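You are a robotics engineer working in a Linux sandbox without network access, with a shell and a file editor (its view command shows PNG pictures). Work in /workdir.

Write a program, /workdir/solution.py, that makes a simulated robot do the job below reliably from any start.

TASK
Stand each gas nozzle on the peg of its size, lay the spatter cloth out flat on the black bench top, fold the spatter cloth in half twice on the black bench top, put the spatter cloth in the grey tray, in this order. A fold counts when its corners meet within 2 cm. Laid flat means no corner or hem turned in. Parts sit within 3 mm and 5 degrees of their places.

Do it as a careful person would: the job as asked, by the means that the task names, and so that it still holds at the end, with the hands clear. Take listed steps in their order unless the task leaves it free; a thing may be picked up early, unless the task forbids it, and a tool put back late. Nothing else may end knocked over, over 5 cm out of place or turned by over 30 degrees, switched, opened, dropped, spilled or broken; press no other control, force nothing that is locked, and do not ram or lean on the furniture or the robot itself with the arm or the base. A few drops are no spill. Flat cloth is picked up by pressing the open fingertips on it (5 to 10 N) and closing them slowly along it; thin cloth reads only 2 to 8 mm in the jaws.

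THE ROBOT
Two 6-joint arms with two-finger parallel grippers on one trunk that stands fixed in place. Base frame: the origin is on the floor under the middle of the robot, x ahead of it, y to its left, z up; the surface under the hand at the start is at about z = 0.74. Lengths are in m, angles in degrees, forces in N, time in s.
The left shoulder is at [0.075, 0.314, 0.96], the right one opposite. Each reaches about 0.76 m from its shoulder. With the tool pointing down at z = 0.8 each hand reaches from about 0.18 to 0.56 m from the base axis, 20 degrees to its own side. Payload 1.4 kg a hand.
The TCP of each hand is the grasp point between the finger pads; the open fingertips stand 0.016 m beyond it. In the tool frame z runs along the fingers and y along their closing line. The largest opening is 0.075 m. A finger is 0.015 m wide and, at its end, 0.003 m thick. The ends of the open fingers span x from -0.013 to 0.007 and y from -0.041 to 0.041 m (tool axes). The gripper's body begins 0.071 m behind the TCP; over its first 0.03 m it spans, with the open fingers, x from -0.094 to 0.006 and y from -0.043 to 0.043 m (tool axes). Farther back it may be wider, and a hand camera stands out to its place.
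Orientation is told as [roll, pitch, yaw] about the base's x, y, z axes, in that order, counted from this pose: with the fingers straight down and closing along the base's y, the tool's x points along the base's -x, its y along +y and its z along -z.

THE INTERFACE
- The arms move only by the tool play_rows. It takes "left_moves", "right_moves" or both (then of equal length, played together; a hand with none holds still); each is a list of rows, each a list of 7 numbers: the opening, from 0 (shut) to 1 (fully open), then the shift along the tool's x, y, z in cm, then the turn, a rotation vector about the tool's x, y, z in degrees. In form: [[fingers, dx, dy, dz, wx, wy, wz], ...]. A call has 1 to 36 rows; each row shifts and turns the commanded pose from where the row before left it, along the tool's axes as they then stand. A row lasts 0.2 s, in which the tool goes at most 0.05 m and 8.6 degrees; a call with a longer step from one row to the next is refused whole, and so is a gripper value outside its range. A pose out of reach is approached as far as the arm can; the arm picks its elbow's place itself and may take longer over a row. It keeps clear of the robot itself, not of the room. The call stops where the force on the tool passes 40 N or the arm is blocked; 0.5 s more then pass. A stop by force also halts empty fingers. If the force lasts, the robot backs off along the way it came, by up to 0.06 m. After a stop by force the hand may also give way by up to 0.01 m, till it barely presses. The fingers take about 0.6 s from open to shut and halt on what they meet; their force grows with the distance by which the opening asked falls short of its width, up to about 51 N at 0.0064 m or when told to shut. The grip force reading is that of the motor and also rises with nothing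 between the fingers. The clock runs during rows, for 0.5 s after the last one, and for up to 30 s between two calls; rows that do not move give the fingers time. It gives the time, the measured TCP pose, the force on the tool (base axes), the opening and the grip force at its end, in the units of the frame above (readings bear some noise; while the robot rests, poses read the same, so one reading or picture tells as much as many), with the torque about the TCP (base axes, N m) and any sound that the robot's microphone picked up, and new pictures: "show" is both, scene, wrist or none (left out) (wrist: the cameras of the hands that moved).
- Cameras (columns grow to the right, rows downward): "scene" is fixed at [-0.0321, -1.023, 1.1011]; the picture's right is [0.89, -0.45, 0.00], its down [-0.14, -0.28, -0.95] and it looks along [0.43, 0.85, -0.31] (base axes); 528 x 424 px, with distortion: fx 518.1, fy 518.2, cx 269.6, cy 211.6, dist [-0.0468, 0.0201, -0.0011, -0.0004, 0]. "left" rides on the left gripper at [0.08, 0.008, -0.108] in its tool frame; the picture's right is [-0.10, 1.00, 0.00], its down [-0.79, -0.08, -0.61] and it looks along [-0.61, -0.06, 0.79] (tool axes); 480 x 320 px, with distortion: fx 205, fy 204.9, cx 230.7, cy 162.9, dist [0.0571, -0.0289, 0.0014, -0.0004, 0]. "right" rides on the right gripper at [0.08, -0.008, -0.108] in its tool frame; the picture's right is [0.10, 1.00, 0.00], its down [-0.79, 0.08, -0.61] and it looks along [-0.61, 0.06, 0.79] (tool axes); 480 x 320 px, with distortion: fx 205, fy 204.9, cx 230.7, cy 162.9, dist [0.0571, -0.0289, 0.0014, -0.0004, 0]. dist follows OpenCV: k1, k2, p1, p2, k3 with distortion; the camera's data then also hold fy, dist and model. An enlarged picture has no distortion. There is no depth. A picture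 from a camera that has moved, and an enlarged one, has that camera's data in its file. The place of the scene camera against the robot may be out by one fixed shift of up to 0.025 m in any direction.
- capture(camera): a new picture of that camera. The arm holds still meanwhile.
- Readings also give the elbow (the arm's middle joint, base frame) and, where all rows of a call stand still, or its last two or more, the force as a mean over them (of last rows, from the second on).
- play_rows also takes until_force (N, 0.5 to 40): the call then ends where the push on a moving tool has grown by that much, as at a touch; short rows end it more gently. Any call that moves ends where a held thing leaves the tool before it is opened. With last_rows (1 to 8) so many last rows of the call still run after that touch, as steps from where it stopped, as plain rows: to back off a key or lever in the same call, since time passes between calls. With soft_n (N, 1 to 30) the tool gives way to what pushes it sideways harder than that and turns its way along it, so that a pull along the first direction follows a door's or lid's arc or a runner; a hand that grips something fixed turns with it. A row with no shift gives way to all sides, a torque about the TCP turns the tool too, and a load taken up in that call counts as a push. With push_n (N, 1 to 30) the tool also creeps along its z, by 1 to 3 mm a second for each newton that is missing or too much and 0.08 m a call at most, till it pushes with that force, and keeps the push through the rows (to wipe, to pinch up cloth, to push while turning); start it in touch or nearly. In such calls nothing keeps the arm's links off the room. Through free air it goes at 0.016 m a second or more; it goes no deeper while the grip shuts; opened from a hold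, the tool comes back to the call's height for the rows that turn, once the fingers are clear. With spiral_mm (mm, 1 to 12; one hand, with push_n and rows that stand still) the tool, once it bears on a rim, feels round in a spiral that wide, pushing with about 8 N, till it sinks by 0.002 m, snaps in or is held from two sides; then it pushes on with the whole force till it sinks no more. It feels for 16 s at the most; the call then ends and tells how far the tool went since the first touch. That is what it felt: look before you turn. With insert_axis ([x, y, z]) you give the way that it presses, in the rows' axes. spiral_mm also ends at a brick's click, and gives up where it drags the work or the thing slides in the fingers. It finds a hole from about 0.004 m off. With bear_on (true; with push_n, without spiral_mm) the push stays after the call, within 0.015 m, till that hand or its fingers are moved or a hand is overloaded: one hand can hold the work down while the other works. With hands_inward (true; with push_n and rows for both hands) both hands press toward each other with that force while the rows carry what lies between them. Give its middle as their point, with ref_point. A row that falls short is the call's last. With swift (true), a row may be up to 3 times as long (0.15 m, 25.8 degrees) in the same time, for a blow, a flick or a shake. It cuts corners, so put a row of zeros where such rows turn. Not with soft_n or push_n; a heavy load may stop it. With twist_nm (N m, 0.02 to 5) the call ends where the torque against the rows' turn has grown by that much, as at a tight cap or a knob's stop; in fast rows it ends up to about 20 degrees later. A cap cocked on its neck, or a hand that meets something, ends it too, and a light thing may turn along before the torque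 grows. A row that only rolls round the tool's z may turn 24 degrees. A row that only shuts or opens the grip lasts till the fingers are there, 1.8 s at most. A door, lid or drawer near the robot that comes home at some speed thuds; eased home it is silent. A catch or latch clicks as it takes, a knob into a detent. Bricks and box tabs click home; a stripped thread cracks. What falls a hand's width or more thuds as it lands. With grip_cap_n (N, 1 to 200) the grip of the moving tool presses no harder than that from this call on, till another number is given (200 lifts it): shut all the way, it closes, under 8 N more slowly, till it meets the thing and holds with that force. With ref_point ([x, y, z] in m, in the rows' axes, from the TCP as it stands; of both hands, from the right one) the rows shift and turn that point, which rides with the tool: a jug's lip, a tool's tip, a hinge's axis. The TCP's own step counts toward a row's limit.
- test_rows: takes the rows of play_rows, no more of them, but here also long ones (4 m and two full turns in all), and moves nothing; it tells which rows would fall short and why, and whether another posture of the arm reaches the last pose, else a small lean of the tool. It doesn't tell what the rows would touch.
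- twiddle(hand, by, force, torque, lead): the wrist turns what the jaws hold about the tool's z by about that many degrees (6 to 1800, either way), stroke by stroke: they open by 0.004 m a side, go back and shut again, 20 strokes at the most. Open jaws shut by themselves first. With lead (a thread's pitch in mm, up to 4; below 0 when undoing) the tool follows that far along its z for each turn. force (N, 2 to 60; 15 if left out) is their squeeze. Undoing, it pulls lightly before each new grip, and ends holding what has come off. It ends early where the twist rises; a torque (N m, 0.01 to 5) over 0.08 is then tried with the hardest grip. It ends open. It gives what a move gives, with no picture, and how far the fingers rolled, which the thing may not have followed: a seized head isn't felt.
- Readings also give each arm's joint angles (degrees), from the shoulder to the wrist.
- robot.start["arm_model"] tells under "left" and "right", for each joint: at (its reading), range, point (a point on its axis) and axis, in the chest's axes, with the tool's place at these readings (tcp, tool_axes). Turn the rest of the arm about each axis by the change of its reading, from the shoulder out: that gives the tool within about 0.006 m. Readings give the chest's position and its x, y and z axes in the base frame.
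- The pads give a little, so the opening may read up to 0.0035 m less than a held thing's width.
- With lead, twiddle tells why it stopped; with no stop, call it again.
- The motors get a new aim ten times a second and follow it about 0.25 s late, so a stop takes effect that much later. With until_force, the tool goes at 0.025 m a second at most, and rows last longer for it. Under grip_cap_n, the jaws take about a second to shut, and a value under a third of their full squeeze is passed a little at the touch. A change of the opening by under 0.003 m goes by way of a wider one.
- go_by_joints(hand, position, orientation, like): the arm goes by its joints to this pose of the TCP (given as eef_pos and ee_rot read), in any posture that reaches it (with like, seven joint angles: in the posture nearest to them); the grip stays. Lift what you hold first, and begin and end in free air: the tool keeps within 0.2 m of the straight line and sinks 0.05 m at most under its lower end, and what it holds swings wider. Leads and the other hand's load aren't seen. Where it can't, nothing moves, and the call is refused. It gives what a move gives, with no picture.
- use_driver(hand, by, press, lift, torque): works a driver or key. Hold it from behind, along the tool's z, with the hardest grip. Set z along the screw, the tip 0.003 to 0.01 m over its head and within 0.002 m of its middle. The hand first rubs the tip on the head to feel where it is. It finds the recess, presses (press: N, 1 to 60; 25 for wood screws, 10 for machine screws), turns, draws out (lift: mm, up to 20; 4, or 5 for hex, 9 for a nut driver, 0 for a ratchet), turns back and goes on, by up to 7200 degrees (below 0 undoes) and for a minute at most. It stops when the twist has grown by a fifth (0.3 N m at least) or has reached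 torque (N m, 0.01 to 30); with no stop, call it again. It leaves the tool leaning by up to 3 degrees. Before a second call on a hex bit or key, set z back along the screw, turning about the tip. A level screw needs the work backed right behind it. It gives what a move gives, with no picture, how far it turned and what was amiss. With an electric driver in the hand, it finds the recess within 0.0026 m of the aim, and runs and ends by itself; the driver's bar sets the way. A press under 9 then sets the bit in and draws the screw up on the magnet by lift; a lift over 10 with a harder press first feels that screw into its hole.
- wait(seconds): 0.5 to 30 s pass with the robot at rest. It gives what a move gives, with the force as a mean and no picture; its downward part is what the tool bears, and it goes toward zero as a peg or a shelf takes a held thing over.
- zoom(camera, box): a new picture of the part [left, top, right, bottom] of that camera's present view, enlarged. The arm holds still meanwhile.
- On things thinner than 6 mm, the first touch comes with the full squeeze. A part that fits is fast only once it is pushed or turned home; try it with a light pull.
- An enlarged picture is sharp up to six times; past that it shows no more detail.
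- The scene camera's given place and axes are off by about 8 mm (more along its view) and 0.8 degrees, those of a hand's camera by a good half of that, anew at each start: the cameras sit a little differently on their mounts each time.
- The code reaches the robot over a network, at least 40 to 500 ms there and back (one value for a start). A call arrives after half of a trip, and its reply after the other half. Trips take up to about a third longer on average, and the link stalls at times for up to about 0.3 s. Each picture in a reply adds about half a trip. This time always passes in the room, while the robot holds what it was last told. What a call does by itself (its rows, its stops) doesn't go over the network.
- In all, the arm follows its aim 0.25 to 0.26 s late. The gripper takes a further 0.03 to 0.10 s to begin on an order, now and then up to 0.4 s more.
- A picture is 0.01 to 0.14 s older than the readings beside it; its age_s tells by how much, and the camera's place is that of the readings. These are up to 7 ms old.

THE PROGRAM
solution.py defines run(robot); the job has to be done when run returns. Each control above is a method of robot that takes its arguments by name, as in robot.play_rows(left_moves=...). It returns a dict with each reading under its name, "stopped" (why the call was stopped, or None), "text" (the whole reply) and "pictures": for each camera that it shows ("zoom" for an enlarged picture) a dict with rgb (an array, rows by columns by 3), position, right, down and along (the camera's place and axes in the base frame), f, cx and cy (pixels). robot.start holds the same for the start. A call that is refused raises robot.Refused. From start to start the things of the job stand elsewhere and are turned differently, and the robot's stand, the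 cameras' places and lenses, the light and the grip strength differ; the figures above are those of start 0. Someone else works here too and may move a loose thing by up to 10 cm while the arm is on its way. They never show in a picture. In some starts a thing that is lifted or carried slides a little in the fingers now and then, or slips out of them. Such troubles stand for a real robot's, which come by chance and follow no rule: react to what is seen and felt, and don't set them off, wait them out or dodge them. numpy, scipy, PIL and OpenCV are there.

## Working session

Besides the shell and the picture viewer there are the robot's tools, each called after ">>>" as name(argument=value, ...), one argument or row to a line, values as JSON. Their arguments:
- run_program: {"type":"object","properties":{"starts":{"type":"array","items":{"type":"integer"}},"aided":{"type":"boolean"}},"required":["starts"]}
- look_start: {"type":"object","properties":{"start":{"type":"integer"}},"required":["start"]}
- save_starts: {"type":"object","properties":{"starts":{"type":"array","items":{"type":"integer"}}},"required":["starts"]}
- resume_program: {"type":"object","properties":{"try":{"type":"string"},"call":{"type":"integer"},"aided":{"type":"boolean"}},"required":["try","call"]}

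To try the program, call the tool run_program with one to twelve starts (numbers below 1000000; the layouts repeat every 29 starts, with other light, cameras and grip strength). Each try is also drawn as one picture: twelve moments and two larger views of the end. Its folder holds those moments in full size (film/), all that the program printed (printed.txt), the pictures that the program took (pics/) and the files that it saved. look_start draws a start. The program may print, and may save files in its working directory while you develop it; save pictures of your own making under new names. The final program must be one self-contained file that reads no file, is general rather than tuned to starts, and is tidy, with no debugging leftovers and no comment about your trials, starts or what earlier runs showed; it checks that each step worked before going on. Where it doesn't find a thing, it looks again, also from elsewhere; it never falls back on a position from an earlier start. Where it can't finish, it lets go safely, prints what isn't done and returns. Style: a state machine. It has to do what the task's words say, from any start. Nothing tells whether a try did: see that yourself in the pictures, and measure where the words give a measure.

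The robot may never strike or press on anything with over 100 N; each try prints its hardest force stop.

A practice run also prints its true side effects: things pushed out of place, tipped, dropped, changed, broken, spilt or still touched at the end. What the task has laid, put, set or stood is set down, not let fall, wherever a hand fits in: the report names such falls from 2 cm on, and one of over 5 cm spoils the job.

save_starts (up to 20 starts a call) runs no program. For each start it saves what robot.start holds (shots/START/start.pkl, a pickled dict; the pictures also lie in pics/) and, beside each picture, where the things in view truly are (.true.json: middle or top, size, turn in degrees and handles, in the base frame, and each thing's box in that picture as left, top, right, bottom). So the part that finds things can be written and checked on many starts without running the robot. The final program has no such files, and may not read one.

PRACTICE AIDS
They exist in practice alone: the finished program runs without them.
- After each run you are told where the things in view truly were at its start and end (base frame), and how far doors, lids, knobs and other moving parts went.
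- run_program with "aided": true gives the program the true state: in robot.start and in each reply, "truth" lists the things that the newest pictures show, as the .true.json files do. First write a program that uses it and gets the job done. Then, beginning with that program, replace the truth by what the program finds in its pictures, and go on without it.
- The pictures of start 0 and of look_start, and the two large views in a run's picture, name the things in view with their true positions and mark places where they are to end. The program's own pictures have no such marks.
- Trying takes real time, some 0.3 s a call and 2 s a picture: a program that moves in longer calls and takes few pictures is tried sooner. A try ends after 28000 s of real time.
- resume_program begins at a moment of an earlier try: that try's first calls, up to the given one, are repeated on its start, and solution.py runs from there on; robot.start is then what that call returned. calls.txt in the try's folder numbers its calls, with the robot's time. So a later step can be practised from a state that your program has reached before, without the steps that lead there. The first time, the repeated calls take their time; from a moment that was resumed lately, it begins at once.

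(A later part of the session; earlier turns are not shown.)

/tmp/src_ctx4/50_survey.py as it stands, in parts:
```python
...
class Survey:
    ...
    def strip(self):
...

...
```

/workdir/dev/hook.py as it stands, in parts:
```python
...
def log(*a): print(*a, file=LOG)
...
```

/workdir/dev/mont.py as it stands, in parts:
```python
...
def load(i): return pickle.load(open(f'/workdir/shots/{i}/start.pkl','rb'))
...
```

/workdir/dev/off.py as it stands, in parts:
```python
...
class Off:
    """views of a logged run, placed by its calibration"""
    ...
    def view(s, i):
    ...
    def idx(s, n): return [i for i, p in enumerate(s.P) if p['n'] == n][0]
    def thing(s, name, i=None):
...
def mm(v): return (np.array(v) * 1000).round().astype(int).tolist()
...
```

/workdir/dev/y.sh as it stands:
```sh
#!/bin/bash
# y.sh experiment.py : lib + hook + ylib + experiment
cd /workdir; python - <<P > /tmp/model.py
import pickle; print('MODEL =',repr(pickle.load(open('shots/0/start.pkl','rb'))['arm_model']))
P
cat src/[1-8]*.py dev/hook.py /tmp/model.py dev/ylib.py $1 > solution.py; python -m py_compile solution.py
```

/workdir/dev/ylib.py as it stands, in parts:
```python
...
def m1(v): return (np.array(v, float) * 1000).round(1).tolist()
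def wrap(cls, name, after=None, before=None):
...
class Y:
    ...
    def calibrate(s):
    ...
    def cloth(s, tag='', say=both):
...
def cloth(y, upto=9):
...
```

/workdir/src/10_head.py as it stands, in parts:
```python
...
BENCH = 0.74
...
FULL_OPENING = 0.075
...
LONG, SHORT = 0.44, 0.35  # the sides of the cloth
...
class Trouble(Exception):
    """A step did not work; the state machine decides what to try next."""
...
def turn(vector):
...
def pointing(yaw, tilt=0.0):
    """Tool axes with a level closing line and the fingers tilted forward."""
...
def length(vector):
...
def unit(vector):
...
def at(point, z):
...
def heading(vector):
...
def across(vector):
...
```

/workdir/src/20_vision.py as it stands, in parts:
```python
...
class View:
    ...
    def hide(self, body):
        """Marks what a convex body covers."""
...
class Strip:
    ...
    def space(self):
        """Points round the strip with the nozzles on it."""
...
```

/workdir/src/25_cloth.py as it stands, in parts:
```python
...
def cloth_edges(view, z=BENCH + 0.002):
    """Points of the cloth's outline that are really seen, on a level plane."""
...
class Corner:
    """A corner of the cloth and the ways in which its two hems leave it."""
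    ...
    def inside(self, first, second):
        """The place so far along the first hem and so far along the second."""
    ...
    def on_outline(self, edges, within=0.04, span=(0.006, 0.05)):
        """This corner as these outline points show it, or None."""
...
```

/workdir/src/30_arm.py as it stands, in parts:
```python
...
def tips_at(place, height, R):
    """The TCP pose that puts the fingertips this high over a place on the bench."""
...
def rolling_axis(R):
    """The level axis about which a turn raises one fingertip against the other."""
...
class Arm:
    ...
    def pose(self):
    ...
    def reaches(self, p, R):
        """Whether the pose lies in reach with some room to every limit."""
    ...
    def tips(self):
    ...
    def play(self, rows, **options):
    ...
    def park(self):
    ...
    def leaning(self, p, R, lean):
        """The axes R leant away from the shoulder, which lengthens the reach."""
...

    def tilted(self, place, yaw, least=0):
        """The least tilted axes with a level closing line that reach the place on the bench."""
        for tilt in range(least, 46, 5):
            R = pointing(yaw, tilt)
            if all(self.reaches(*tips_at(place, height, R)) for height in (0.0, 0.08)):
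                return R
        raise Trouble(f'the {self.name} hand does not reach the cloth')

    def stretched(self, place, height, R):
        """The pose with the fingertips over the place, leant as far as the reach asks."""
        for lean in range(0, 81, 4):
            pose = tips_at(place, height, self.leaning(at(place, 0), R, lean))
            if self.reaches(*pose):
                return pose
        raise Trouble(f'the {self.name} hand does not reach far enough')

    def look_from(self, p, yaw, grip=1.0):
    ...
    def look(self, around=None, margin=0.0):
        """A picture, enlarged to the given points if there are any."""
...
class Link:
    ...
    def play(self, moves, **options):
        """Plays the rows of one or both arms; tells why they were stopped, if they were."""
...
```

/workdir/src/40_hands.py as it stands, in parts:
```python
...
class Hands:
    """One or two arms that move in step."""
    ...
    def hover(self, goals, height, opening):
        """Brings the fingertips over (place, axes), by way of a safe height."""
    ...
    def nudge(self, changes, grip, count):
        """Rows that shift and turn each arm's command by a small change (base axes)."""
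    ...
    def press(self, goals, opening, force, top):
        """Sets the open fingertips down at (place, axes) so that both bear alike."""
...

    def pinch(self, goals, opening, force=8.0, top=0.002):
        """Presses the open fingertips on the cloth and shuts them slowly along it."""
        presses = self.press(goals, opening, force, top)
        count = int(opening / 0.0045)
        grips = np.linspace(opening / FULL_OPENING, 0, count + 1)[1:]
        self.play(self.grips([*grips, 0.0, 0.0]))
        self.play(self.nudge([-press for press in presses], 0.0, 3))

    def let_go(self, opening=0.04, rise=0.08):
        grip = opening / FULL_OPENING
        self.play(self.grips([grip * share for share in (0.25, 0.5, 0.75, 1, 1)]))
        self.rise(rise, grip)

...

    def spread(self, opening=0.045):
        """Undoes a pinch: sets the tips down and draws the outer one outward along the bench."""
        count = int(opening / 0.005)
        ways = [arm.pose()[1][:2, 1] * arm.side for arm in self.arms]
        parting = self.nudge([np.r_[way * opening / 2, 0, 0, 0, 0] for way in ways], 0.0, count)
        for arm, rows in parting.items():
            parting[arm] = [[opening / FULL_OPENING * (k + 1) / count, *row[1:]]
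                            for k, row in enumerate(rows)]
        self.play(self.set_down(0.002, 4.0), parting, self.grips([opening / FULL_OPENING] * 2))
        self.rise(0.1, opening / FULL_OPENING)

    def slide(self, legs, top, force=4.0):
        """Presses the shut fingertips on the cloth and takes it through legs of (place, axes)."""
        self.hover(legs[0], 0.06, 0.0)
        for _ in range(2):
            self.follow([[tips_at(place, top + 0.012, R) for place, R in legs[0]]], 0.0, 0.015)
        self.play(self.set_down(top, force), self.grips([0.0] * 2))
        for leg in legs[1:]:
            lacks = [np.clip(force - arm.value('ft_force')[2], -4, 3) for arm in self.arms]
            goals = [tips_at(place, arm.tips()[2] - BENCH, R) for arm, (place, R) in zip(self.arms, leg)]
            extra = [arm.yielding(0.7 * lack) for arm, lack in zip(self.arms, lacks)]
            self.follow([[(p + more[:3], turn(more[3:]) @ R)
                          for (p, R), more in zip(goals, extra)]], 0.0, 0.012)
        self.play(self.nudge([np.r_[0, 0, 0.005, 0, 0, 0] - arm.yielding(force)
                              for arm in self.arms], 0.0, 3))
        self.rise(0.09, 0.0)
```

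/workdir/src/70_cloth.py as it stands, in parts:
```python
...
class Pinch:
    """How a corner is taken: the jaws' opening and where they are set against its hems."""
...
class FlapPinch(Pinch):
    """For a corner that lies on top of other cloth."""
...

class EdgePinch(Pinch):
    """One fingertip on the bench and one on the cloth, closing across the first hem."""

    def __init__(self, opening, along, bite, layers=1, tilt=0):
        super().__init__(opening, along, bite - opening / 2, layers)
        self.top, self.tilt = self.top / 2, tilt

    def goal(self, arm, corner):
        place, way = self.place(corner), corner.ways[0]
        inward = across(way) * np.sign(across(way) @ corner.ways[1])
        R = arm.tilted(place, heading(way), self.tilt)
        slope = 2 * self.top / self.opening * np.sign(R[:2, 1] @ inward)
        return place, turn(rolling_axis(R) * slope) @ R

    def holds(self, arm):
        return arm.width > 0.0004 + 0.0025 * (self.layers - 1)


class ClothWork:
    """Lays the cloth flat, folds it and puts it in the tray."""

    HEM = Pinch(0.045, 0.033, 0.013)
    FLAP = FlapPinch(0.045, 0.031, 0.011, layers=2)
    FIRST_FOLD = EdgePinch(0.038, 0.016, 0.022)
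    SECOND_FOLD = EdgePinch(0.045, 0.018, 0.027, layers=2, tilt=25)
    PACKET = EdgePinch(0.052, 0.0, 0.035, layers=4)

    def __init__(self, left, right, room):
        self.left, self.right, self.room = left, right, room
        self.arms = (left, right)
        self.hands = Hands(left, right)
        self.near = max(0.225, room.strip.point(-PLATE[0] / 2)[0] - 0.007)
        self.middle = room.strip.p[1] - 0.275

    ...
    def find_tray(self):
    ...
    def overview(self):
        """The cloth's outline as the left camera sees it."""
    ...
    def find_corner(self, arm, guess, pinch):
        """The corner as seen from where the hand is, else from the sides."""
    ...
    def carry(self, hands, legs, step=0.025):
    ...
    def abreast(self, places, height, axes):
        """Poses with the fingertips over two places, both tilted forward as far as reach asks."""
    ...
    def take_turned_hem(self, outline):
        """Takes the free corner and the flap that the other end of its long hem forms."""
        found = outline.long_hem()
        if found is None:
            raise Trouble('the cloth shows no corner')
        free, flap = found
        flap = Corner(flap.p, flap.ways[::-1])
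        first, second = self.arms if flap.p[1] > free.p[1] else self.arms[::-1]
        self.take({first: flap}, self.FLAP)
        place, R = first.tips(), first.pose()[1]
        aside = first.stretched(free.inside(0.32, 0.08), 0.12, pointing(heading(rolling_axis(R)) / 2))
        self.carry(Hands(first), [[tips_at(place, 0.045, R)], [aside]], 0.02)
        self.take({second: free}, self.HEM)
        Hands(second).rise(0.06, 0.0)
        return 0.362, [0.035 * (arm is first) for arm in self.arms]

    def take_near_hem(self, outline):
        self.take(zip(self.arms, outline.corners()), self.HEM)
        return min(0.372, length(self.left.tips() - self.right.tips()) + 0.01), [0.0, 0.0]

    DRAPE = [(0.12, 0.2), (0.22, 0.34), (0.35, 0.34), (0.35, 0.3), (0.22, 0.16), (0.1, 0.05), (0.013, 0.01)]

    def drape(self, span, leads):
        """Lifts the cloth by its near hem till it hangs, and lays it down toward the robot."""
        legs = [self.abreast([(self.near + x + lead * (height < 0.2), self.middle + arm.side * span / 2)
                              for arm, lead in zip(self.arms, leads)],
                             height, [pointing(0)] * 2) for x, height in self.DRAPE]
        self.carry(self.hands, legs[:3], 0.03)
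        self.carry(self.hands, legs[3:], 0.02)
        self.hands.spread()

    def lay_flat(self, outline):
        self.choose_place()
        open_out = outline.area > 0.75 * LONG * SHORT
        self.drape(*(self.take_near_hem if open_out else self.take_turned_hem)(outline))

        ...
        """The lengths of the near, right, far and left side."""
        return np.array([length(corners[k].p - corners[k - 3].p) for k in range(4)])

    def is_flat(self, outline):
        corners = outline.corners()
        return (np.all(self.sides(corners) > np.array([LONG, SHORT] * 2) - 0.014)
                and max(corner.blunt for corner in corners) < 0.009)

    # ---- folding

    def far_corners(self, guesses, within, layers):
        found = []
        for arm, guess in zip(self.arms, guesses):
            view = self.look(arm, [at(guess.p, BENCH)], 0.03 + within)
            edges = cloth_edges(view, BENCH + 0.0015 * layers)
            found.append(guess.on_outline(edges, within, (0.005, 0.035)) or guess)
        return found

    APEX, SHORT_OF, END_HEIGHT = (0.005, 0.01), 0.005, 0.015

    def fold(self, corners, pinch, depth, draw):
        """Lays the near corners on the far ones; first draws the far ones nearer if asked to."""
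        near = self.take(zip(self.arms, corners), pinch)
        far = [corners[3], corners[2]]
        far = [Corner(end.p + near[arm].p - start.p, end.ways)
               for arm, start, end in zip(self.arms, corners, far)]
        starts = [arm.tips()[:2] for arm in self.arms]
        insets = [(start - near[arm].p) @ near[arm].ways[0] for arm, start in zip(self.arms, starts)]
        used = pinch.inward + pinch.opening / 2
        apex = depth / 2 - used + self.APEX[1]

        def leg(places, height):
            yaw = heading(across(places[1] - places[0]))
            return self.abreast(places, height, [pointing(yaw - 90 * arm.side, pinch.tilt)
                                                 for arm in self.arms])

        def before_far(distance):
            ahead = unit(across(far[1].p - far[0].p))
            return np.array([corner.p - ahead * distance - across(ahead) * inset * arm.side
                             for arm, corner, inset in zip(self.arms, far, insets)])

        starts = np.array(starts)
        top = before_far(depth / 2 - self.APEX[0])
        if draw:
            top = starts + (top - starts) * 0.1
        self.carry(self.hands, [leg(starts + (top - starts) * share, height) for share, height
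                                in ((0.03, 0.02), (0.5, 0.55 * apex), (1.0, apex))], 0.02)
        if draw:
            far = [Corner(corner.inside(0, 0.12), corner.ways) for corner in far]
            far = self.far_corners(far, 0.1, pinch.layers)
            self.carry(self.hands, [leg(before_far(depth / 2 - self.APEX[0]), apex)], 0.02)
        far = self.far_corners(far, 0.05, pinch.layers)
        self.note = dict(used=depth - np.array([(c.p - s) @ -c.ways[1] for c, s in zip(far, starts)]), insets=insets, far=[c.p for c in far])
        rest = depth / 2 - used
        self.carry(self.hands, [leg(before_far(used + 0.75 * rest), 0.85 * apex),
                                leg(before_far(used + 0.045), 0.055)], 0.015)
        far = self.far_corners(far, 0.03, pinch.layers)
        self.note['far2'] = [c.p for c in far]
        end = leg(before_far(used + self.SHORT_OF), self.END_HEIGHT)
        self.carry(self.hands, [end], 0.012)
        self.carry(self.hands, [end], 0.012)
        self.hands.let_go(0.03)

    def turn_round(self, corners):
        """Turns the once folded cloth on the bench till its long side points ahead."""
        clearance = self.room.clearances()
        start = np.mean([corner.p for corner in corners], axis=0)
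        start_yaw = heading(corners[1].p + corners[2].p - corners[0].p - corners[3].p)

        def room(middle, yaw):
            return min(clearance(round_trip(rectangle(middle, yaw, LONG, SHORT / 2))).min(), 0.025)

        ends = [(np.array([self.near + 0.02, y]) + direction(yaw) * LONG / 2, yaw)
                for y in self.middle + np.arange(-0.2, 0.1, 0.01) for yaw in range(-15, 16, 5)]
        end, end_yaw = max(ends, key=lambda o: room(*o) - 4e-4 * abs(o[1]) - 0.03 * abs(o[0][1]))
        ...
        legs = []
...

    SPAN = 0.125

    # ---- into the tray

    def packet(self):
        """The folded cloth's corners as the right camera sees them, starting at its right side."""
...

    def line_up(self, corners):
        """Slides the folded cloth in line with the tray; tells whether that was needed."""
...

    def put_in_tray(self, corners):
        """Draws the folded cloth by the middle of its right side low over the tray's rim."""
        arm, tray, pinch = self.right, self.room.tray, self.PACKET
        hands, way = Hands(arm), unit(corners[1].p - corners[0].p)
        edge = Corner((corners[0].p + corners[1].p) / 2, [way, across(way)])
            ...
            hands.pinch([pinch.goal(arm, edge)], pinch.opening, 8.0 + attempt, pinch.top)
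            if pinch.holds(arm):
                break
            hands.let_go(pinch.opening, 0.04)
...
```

View /workdir/view/a.png

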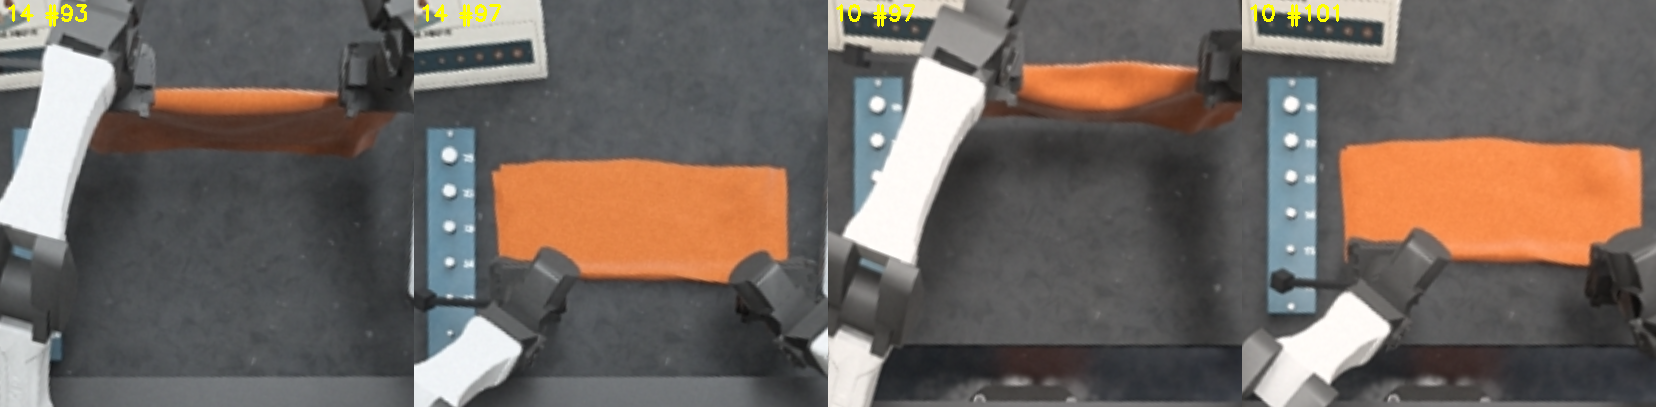

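```bash
cd /workdir; python - <<'P'
import glob,re,numpy as np
for f in sorted(glob.glob('runs/0[2-4]*/log.txt')):
    L=open(f).read().split('\n')
    for i,l in enumerate(L):
        if l.startswith('   corners') and 'sides' in L[i-1]:
            k=np.array(eval(l[11:]),float)[:,:2]
            s=[np.linalg.norm(k[j]-k[j-3]) for j in range(4)]
            if min(s[0],s[2])>430 and min(s[1],s[3])>344:
                print(f[5:-8],np.round(s),np.round([np.linalg.norm(k[0]-k[2]),np.linalg.norm(k[1]-k[3])]))
P
python - <<'P'
import pickle,json,glob
t=json.load(open(glob.glob('/workdir/shots/1/pics/*scene.true.json')[0] if glob.glob('/workdir/shots/1/pics/*scene.true.json') else glob.glob('/workdir/shots/1/*scene*.true.json')[0]))
for x in (t if isinstance(t,list) else t.get('things',t)):
    if 'cloth' in str(x)[:60]: print(x)
P
```

```text
036_start3 [433. 350. 439. 352.] [566. 552.]
037_start1 [440. 354. 437. 353.] [569. 558.]
037_start1 [438. 347. 433. 353.] [573. 545.]
037_start14 [440. 352. 437. 353.] [571. 555.]
037_start24 [433. 350. 437. 351.] [563. 554.]
{'name': 'spatter cloth', 'centre': [0.43, 0.041, 0.745], 'corners': [[0.457, -0.164, 0.746], [0.591, 0.266, 0.765], [0.566, 0.264, 0.752], [0.306, -0.185, 0.741]], 'top_z': 0.768, 'own_corners': [[0.397, 0.009, 0.744], [0.306, -0.185, 0.741], [0.324, -0.053, 0.742], [0.591, 0.266, 0.765]], 'lies_open': 0.51, 'box': [186, 198, 348, 275]}
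```

```bash
cd /workdir; cat dev/off.py dev/lib.py; cat > /tmp/r.py <<'P'
exec(open('/workdir/dev/off.py').read())
o=Off('043_start1')
for a in (o.L,o.R): a.offsets*=0
def need(arm,x,y,h,yaw=0,rng=range(0,91,5)):
    for t in rng:
        if arm.reaches(*tips_at((x,y),h,pointing(yaw,t))): return t
    return '-'
def lean(arm,x,y,h):
    for t in range(0,91,5):
        if arm.reaches(*tips_at((x,y),h,arm.leaning(at((x,y),0),pointing(0),t))): return t
    return '-'
for x in (.53,.56,.59,.62):
    for h in (0,.12,.23):
        print(x,h,[(y,need(o.R,x,y,h),lean(o.R,x,y,h)) for y in (.1,.05,0,-.1,-.2,-.3)])
for x in (.24,.3):
    for h in (0,.23):
        print('L',x,h,[(y,need(o.L,x,y,h)) for y in (.1,0,-.1,-.2,-.3,-.35)])
P
python /tmp/r.py
```

```text
exec(open('/workdir/dev/lib.py').read())
class FakeRobot: pass
class Off:
    """views of a logged run, placed by its calibration"""
    def __init__(s, run):
        s.P = pickle.load(open(f'/workdir/runs/{run}/log.pkl', 'rb')); s.k = int(run.split('start')[-1])
        s.robot = FakeRobot(); s.robot.start = dict(s.P[0]['state'], arm_model=START0['arm_model']); s.model = START0['arm_model']
        s.i = 0; s.reading = s.P[0]['state']; s.L = Arm(s, 'left')
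        s.i = 1; s.reading = s.P[1]['state']; s.R = Arm(s, 'right')
        f = f'/workdir/runs/{run}/cal.pkl'
        if not os.path.exists(f): f = sorted(glob.glob(f'/workdir/runs/*_start{s.k}/cal.pkl'))[-1]
        s.L.offsets, s.L.shift, s.R.offsets, s.R.shift, pose = pickle.load(open(f, 'rb')); s.strip = Strip(*pose)
    def picture(s, cam, box=None): return s.P[s.i]
    def view(s, i):
        s.i = i; s.reading = s.P[i]['state']
        return (s.L if s.P[i]['cam'] == 'left' else s.R).look()
    def idx(s, n): return [i for i, p in enumerate(s.P) if p['n'] == n][0]
    def thing(s, name, i=None):
        order = range(len(s.P)) if i is None else list(range(i % len(s.P), -1, -1)) + list(range(len(s.P)))
        for j in order:
            for t in s.P[j]['truth'] or []:
                if t['name'].startswith(name) and not (name == 'grey' and 'top' in t): return t
def mm(v): return (np.array(v) * 1000).round().astype(int).tolist()
def top(im): return np.ascontiguousarray(im[::-1, ::-1])
import glob, pickle, sys, os
sys.path.insert(0,'/workdir/dev')
for f in sorted(glob.glob('/workdir/src/*.py')): exec(compile(open(f).read(), f, 'exec'))
from mont import load, mont, label
np.set_printoptions(precision=4, suppress=True, linewidth=200)
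START0=load(0)
def chain(h): return Chain(START0['arm_model'][h], np.array(START0['chest position']))
0.53 0 [(0.1, 40, 30), (0.05, 30, 25), (0, 20, 20), (-0.1, 10, 10), (-0.2, 0, 0), (-0.3, 0, 0)]
0.53 0.12 [(0.1, 45, 35), (0.05, 35, 30), (0, 25, 25), (-0.1, 15, 15), (-0.2, 10, 10), (-0.3, 5, 5)]
0.53 0.23 [(0.1, 55, 45), (0.05, 45, 40), (0, 40, 35), (-0.1, 25, 25), (-0.2, 20, 20), (-0.3, 15, 15)]
0.56 0 [(0.1, 45, 35), (0.05, 35, 30), (0, 25, 25), (-0.1, 15, 15), (-0.2, 10, 10), (-0.3, 5, 5)]
0.56 0.12 [(0.1, 50, 40), (0.05, 40, 35), (0, 35, 30), (-0.1, 20, 20), (-0.2, 15, 15), (-0.3, 10, 10)]
0.56 0.23 [(0.1, 60, 50), (0.05, 50, 45), (0, 45, 40), (-0.1, 30, 30), (-0.2, 25, 25), (-0.3, 25, 25)]
0.59 0 [(0.1, 55, 40), (0.05, 40, 35), (0, 35, 30), (-0.1, 20, 20), (-0.2, 15, 15), (-0.3, 15, 15)]
0.59 0.12 [(0.1, 55, 45), (0.05, 45, 40), (0, 40, 35), (-0.1, 25, 25), (-0.2, 20, 20), (-0.3, 20, 20)]
0.59 0.23 [(0.1, 65, 55), (0.05, 55, 50), (0, 50, 45), (-0.1, 40, 35), (-0.2, 30, 30), (-0.3, 30, 30)]
0.62 0 [(0.1, 60, 50), (0.05, 50, 40), (0, 40, 35), (-0.1, 30, 25), (-0.2, 20, 20), (-0.3, 20, 20)]
0.62 0.12 [(0.1, 65, 50), (0.05, 55, 45), (0, 45, 40), (-0.1, 35, 30), (-0.2, 25, 25), (-0.3, 25, 25)]
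0.62 0.23 [(0.1, 70, 60), (0.05, 60, 55), (0, 55, 50), (-0.1, 45, 40), (-0.2, 35, 35), (-0.3, 35, 35)]
L 0.24 0 [(0.1, 0), (0, 0), (-0.1, 0), (-0.2, 15), (-0.3, '-'), (-0.35, '-')]
L 0.24 0.23 [(0.1, 0), (0, 0), (-0.1, 20), (-0.2, 75), (-0.3, '-'), (-0.35, '-')]
L 0.3 0 [(0.1, 0), (0, 0), (-0.1, 0), (-0.2, 30), (-0.3, '-'), (-0.35, '-')]
L 0.3 0.23 [(0.1, 0), (0, 5), (-0.1, 25), (-0.2, 65), (-0.3, '-'), (-0.35, '-')]
```

```bash
cd /workdir; cat > /tmp/r.py <<'P'
exec(open('/workdir/dev/off.py').read())
for s in (1,14,5,10,3):
    o=Off(f'043_start{s}'); L=open(f'/workdir/runs/043_start{s}/log.txt').read().split('\n')
    i=[k for k,l in enumerate(L) if 'mid err' in l][0]; n=int([l for l in L[:i] if 'scene' in l][-1].split()[0][1:])
    k=np.array(o.thing('spatter',o.idx(n))['own_corners'])[:,:2]; out=[]
    for m,(a,b,c) in ((n-2,(0,3,1)),(n-1,(1,2,0))):
        v=o.view(o.idx(m)); v.hide(o.strip.space()); e=cloth_edges(v); sid=unit(k[c]-k[a]); w=unit(k[b]-k[a])
        f=[Corner(k[a],[sid,w]).on_outline(e,.05,(.01,.06)),Corner(k[b],[sid,-w]).on_outline(e,.05,(.01,.06))]
        if None in f: out.append(None); continue
        out.append((mm(f[0].p-k[a]),mm(f[1].p-k[b]),'len',mm(length(f[0].p-f[1].p)),mm(length(k[a]-k[b])),'blunt',mm([q.blunt for q in f])))
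    print(s,out)
o=Off('043_start1')
for a in (o.L,o.R): a.offsets*=0
def need(arm,x,y,h):
    for t in range(0,91,5):
        if arm.reaches(*tips_at((x,y),h,pointing(-90*arm.side,t))): return t
    return '-'
for x in (.25,.30,.42,.47):
    for h in (0,.23):
        print('R',x,h,[(y,need(o.R,x,y,h)) for y in (.25,.2,.15,.1,.05,0,-.1,-.2,-.35)])
P
python /tmp/r.py
```

```text
1 [([3, -3], [0, -5], 'len', 345, 348, 'blunt', [11, 2]), ([-6, -4], [14, -7], 'len', 331, 310, 'blunt', [2, 4])]
14 [([-11, -3], [-15, 1], 'len', 346, 350, 'blunt', [6, 2]), ([-4, -1], [-12, -2], 'len', 341, 349, 'blunt', [7, 2])]
5 [([5, 3], [3, -5], 'len', 347, 349, 'blunt', [4, 5]), ([-7, -7], [-8, -10], 'len', 345, 346, 'blunt', [4, 3])]
10 [([-8, -4], [-6, -2], 'len', 352, 350, 'blunt', [15, 2]), ([-10, 14], [-6, 7], 'len', 342, 337, 'blunt', [9, 1])]
3 [([-3, -1], [-7, -1], 'len', 344, 348, 'blunt', [8, 3]), None]
R 0.25 0 [(0.25, 25), (0.2, 15), (0.15, 5), (0.1, 0), (0.05, 0), (0, 0), (-0.1, 0), (-0.2, 0), (-0.35, 0)]
R 0.25 0.23 [(0.25, 40), (0.2, 30), (0.15, 20), (0.1, 15), (0.05, 5), (0, 0), (-0.1, 0), (-0.2, 0), (-0.35, 0)]
R 0.3 0 [(0.25, 30), (0.2, 20), (0.15, 10), (0.1, 0), (0.05, 0), (0, 0), (-0.1, 0), (-0.2, 0), (-0.35, 0)]
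R 0.3 0.23 [(0.25, 45), (0.2, 35), (0.15, 25), (0.1, 15), (0.05, 10), (0, 5), (-0.1, 0), (-0.2, 0), (-0.35, 0)]
R 0.42 0 [(0.25, 50), (0.2, 40), (0.15, 25), (0.1, 15), (0.05, 5), (0, 0), (-0.1, 0), (-0.2, 0), (-0.35, 0)]
R 0.42 0.23 [(0.25, 60), (0.2, 55), (0.15, 45), (0.1, 35), (0.05, 30), (0, 20), (-0.1, 10), (-0.2, 0), (-0.35, 0)]
R 0.47 0 [(0.25, 65), (0.2, 50), (0.15, 40), (0.1, 30), (0.05, 15), (0, 5), (-0.1, 0), (-0.2, 0), (-0.35, 0)]
R 0.47 0.23 [(0.25, 70), (0.2, 65), (0.15, 55), (0.1, 50), (0.05, 40), (0, 35), (-0.1, 25), (-0.2, 20), (-0.35, '-')]
```

```bash
cd /workdir; cp -r src /tmp/src_c6; python - <<'P'
import re
p='/workdir/src/40_hands.py'; s=open(p).read()
a=s.index('    def pinch(self'); b=s.index('    def let_go(self')
s=s[:a]+'''    def pinch(self, goals, opening, force=8.0, top=0.002, draws=None):
        """Presses the open fingertips on the cloth and shuts them slowly along it.

        A hand with a draw moves that way as it shuts, so that one fingertip stands still.
        """
        presses = self.press(goals, opening, force, top)
        draws = draws or [np.zeros(2)] * len(self.arms)
        for _ in range(3):
            count = int(max(arm.width for arm in self.arms) / 0.0045) + 1
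            closing = self.nudge([np.r_[draw * arm.width / 2, 0, 0, 0, 0]
                                  for arm, draw in zip(self.arms, draws)], 0.0, count)
            for arm, rows in closing.items():
                grips = np.linspace(min(1.0, arm.width / FULL_OPENING), 0, count + 1)[1:]
                closing[arm] = [[grip, *row[1:]] for grip, row in zip(grips, rows)]
            if not self.play(closing, self.grips([0.0] * 2)):
                break
            again = self.nudge(presses, 0.0, 4)
            self.play({arm: [[arm.width / FULL_OPENING, *row[1:]] for row in rows]
                       for arm, rows in again.items()})
        self.play(self.nudge([-press for press in presses], 0.0, 3))

'''+s[b:]
a=s.index('    def spread(self'); b=s.index('    def slide(self')
s=s[:a]+s[b:]
open(p,'w').write(s)

p='/workdir/src/70_cloth.py'; s=open(p).read()
a=s.index('class EdgePinch'); b=s.index('class ClothWork')
s=s[:a]+'''class EdgePinch:
    """One fingertip on the bench and one on the layers, closing across their edge."""

    def __init__(self, opening, bite, layers):
        self.opening, self.bite, self.layers = opening, bite, layers
        self.top = 0.0006 * layers

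    def goal(self, edge, R):
        inward = edge.ways[1]
        slope = 2 * self.top / self.opening * np.sign(R[:2, 1] @ inward)
        return edge.inside(0, self.bite - self.opening / 2), turn(rolling_axis(R) * slope) @ R

    def holds(self, arm):
        return arm.width > 0.0016 * self.layers - 0.0012


'''+s[b:]
a=s.index('    HEM = Pinch('); b=s.index('    def __init__(self, left, right, room)')
s=s[:a]+'''    HEM = Pinch(0.034, 0.022, 0.012)
    FLAP = FlapPinch(0.045, 0.031, 0.011, layers=2)
    MIDDLE = Pinch(0.04, 0.0, 0.02)
    DOUBLE = EdgePinch(0.042, 0.024, layers=2)
    PACKET = EdgePinch(0.052, 0.035, layers=4)

'''+s[b:]
s=s.replace("return 0.362, [","return 0.375, [").replace("return min(0.372, length(self.left.tips() - self.right.tips()) + 0.01)","return min(0.39, length(self.left.tips() - self.right.tips()) + 0.005)")
s=s.replace("DRAPE = [(0.12, 0.2), (0.22, 0.34), (0.35, 0.34), (0.35, 0.3), (0.22, 0.16), (0.1, 0.05), (0.013, 0.01)]","DRAPE = [(0.12, 0.2), (0.22, 0.34), (0.36, 0.34), (0.36, 0.31), (0.27, 0.25), (0.12, 0.085),\n             (0.013, 0.01)]")
s=s.replace("        self.hands.spread()\n","        self.hands.let_go(0.045, 0.07)\n")
a=s.index('    def lay_flat(self'); b=s.index('    def lay_flat(self')
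s=s[:a]+'''    def smooth(self):
        """Presses on both near corners and draws them apart, which undoes the pinches' ridges."""
        corners = []
        for arm in self.arms:
            guess = Corner(arm.tips()[:2] + [-0.012, 0.025 * arm.side],
                           [np.array([0.0, -arm.side]), np.array([1.0, 0.0])])
            corners.append(self.find_corner(arm, guess, self.HEM))
        starts = [corner.inside(0.013, 0.016) for corner in corners]
        pull = np.clip((LONG - length(corners[0].p - corners[1].p)) / 2, 0, 0.03) + 0.01
        way = unit(starts[0] - starts[1])
        self.hands.slide([[(start + share * (way * pull * arm.side - [0.008, 0]), pointing(0))
                           for arm, start in zip(self.arms, starts)] for share in (0, 0.5, 1)],
                         0.0015, 3.0)

'''+s[b:]
a=s.index('    # ---- folding'); b=s.index('    # ---- into the tray')
s=s[:a]+'''    # ---- folding

    LAYING = [(0.12, 0.99), (0.32, 0.88), (0.56, 0.65), (0.8, 0.28), (1.0, 0.0)]

    def lay_down(self, hands, leg, hang, end):
        """Lowers hanging cloth along an arc, so that its hems trail; leg(share, height)."""
        self.carry(hands, [leg(0.0, hang + 0.035)], 0.02)
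        self.carry(hands, [leg(share, end + (hang - end) * rise) for share, rise in self.LAYING], 0.015)
        hands.let_go(0.02)

    @staticmethod
    def middle_of(first, second, side):
        """The middle of the edge between two corners; the cloth lies on this side of it."""
        way = unit(second.p - first.p)
        return Corner((first.p + second.p) / 2, [way, across(way) * side])

    @staticmethod
    def onto_edge(edge, edges):
        along, inward = ((edges - edge.p) @ np.array(edge.ways).T).T
        inward = inward[(np.abs(along) < 0.015) & (np.abs(inward) < 0.05)]
        if len(inward) == 0:
            raise Trouble('an edge of the cloth is not where it was')
        return Corner(edge.inside(0, np.median(inward)), edge.ways)

    LEAD, END_TILT, END_X = 0.003, 35, 0.3

    def fold_first(self, corners):
        """Lifts the cloth by the middles of its short sides and lays it down toward the robot."""
        pinch, hands = self.MIDDLE, self.hands
        sides = {self.left: (corners[0], corners[3]), self.right: (corners[1], corners[2])}

        def goal(arm, edge):
            place = edge.inside(self.LEAD, pinch.inward)
            return place, arm.tilted(place, heading(edge.ways[1]))

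        goals = [goal(arm, self.middle_of(*ends, -arm.side)) for arm, ends in sides.items()]
        hands.hover(goals, 0.075, pinch.opening)
        for k, (arm, ends) in enumerate(sides.items()):
            edges = cloth_edges(self.look(arm))
            sides[arm] = [end.on_outline(edges, 0.05, (0.01, 0.06)) or end for end in ends]
            goals[k] = goal(arm, self.onto_edge(self.middle_of(*sides[arm], -arm.side), edges))
        self.note = sides, goals
        hands.pinch(goals, pinch.opening, 8.0, pinch.top)
        if not all(pinch.holds(arm) for arm in self.arms):
            raise Trouble('the fingers get no hold on the cloth')
        span, hang = length(self.left.tips() - self.right.tips()) + 0.005, SHORT / 2 - 0.018
        self.carry(hands, [[tips_at(place, hang + 0.035, R) for place, R in goals]], 0.02)
        end = max(self.END_X, self.near + 0.01)

        def leg(share, height):
            tilt = turn([0, -np.radians(self.END_TILT * share), 0])
            return self.abreast([(end + 0.25 * (1 - share), self.middle + arm.side * span / 2)
                                 for arm in self.arms],
                                height, [tilt @ pointing(-90 * arm.side) for arm in self.arms])

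        self.lay_down(hands, leg, hang, 0.012)

    def corners_for(self, arm, corners, layers):
        """The corners again, as this hand's camera sees them from over the middle."""
        (self.right if arm is self.left else self.left).park()
        arm.look_from(at((corners[0].p + corners[1].p) / 2 + [0.04, 0], BENCH + 0.23), 0, 0.0)
        edges = cloth_edges(self.look(arm), BENCH + 0.0015 * layers)
        return [corner.on_outline(edges, 0.05, (0.015, 0.07)) or corner for corner in corners]

    SECOND_LEAD, DRAW, LEAST_TILT = 0.01, 1.0, 20

    def fold_second(self, corners):
        """Lifts the doubled cloth by the middles of its long sides and lays it toward the tray."""
        pinch = self.DOUBLE
        near, far = self.arms if self.middle < 0.02 else self.arms[::-1]
        hands, edges = Hands(near, far), {}
        for arm in self.arms:
            seen = self.corners_for(arm, corners, 2)
            edges[arm] = (self.middle_of(seen[0], seen[1], 1) if arm is near
                          else self.middle_of(seen[3], seen[2], -1))
            edges[arm].p = edges[arm].inside(-self.SECOND_LEAD, 0)
        end = max(self.middle - 0.19, -0.17)
        axes = {}
        for arm, edge in edges.items():
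            yaw, axes[arm] = heading(edge.ways[0] * arm.side), None
            tilts = [arm.tilt_for(place, 0.0, yaw, self.LEAST_TILT)
                     for place in (edge.p, (edge.p[0], end))]
            axes[arm] = yaw, max(tilts)

        def goals():
            return [pinch.goal(edges[arm], pointing(*axes[arm])) for arm in hands.arms]

        hands.hover([(place + [0, 0.1 * arm.side], R) for arm, (place, R) in zip(hands.arms, goals())],
                    0.08, pinch.opening)
        hands.hover(goals(), 0.06, pinch.opening)
        for arm in hands.arms:
            view = self.look(arm, [at(edges[arm].p, BENCH)], 0.07)
            edges[arm] = self.onto_edge(edges[arm], cloth_edges(view, BENCH + 0.003 + 0.004 * (arm is near)))
        self.note = edges
        hands.pinch(goals(), pinch.opening, 8.0, pinch.top,
                    [edges[arm].ways[1] * self.DRAW for arm in hands.arms])
        if not all(pinch.holds(arm) for arm in self.arms):
            raise Trouble('the fingers get no hold on the doubled cloth')
        starts = [arm.tips()[:2] for arm in hands.arms]
        span, hang = length(starts[1] - starts[0]), LONG / 2 + self.SECOND_LEAD - 0.003
        middle = (starts[0][0] + starts[1][0]) / 2

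        def poses(places, height):
            yaw = heading(places[1] - places[0])
            return [tips_at(place, height, pointing(
                yaw - 90 * arm.side, arm.tilt_for(place, height, yaw - 90 * arm.side, axes[arm][1])))
                for arm, place in zip(hands.arms, places)]

        def leg(share, height):
            return poses(np.array([(middle + span * half, end + 0.27 * (1 - share))
                                   for half in (-0.5, 0.5)]), height)

        self.carry(hands, [poses(starts, height) for height in (0.06, hang + 0.035)], 0.02)
        self.lay_down(hands, leg, hang, 0.014)

'''+s[b:]
a=s.index('        hands, way = Hands(arm), unit(corners[1].p'); b=s.index('            if pinch.holds(arm):\n                break')
s=s[:a]+'''        hands, edge = Hands(arm), self.middle_of(corners[0], corners[1], 1)
        for attempt in range(3):
            R = arm.tilted(edge.p, heading(edge.ways[0]))
            hands.hover([pinch.goal(edge, R)], 0.075, pinch.opening)
            view = self.look(arm, [at(edge.p, BENCH)], 0.07)
            edge = self.onto_edge(edge, cloth_edges(view, BENCH + 0.008))
            hands.pinch([pinch.goal(edge, R)], pinch.opening, 8.0 + attempt, pinch.top, [edge.ways[1]])
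'''+s[b:]
open(p,'w').write(s)

p='/workdir/src/30_arm.py'; s=open(p).read()
a=s.index('    def tilted(self'); b=s.index('    def stretched(self')
s=s[:a]+'''    def tilt_for(self, place, height, yaw, least=0):
        """The least forward tilt with which the fingertips reach this high over the place."""
        for tilt in range(least, 81, 5):
            if self.reaches(*tips_at(place, height, pointing(yaw, tilt))):
                return tilt
        raise Trouble(f'the {self.name} hand does not reach the cloth')

    def tilted(self, place, yaw):
        """The least tilted axes with a level closing line for work at a place on the bench."""
        return pointing(yaw, max(self.tilt_for(place, height, yaw) for height in (0.0, 0.08)))

'''+s[b:]
open(p,'w').write(s)
P
cat > dev/y6.py <<'P'
def tsides(k): return np.array([length((k[i] - k[i-3])[:2]) for i in range(4)])
def short(k): return mm(tsides(k) - [LONG, SHORT] * 2)
def tflat(k): return min(short(k)) > -10
def cs(v): return str(v).replace(', ', ',')
def gaps(k):
    d = lambda i, j: cs(mm(k[i, :2] - k[j, :2]))
    return f'{d(0,3)}{d(1,2)}'
def gaps2(k):
    d = lambda i, j: cs(mm(k[i, :2] - k[j, :2]))
    return f'max {max(mm([length(a-b) for a in k for b in k]))} 0-1{d(0,1)} 3-2{d(3,2)} 0-3{d(0,3)} 1-2{d(1,2)} z{cs(mm(k[:,2]-.74))}'
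def K(tag=''): return y.cloth(tag, log)
def pn(h, r, goals, *a, **k): y.pw = cs([m1(arm.width) for arm in h.arms]); y.pws.append(y.pw)
def setup(y):
    y.pws = []
    global both
    old = both
    def both(*a): (log if ' pinch' in str(a[0]) else old)(*a)
    wrap(Hands, 'pinch', pn)
    y.calibrate(); W = ClothWork(y.L, y.R, y.room); y.L.park(); W.find_tray()
    def carried(w, r, hands, legs, *a):
        if legs[-1][0][0][2] > .9:
            k = K('hang'); y.hang = k, [a.tips() for a in hands.arms], [round(np.degrees(np.arccos(-a.pose()[1][2, 2]))) for a in hands.arms]
            log('  hang', mm(y.hang[1]), y.hang[2])
    wrap(ClothWork, 'carry', carried)
    def letting(h, *a):
        for arm in h.arms: arm.look([arm.tips()], .06)
        y.held = K('held')
    wrap(Hands, 'let_go', before=letting)
    return W
def flatten(W, passes=4):
    for n in range(passes):
        O = W.overview(); c = O.corners()
        if n and tflat(k): return c
        y.pws.clear()
        try:
            W.lay_flat(O); k0 = K('laid'); h, t, tl = y.hang
            s = f"#{y.spy.n} {''.join(y.pws)} hang{cs(mm([t[0][2]-h[3,2], t[1][2]-h[2,2]]))} dx{cs(mm([h[3,0]-t[0][0], h[2,0]-t[1][0]]))} t{tl[0]} laid{cs(short(k0))}"
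            try: W.smooth()
            except Trouble as t: s += ' nosmooth'
            k = K('smoothed'); both(s, cs(short(k)), mm(y.spy.thing('spatter')['top_z'] - .74))
        except Trouble as t:
            both(f'#{y.spy.n} T', t); W.hands.let_go(); k = K()
    return W.overview().corners()
def folds(W, c):
    y.pws.clear(); W.fold_first(c); k = K('f1'); h = y.hang[0]
    both(f'#{y.spy.n} f1', y.pws[-1], 'dz', cs(mm([h[0,2]-h[3,2], h[1,2]-h[2,2]])), gaps(k), 'z', cs(mm(k[:, 2] - .74)))
    c = W.overview().corners(); log('  seen', mm(W.sides(c)))
    try: W.fold_second(c)
    finally: both(f'#{y.spy.n} p2', y.pws[1:])
    k = K('f2'); h = y.hang[0]; both(f'#{y.spy.n} f2 hangz', cs(mm(h[:, 2] - .74)), y.hang[2], gaps2(k))
    c = W.packet(); log('  seen', mm(W.sides(c)))
    if W.line_up(c): both('slid', gaps2(K())); c = W.packet()
    W.put_in_tray(c); y.R.look(); y.R.park(); both(f'#{y.spy.n} tray', y.pws[-1], gaps2(K()))
def go(y):
    W = setup(y)
    ClothWork.END_TILT, ClothWork.END_X = (35, .3) if y.k in (1, 3, 10, 16, 2, 6) else (10, .25)
    ClothWork.DRAW = 1.0 if y.k in (1, 5, 10, 14, 2, 9, 28, 16) else 0.0
    folds(W, flatten(W))
P
dev/y.sh dev/y6.py
```

```text
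(no output)
```

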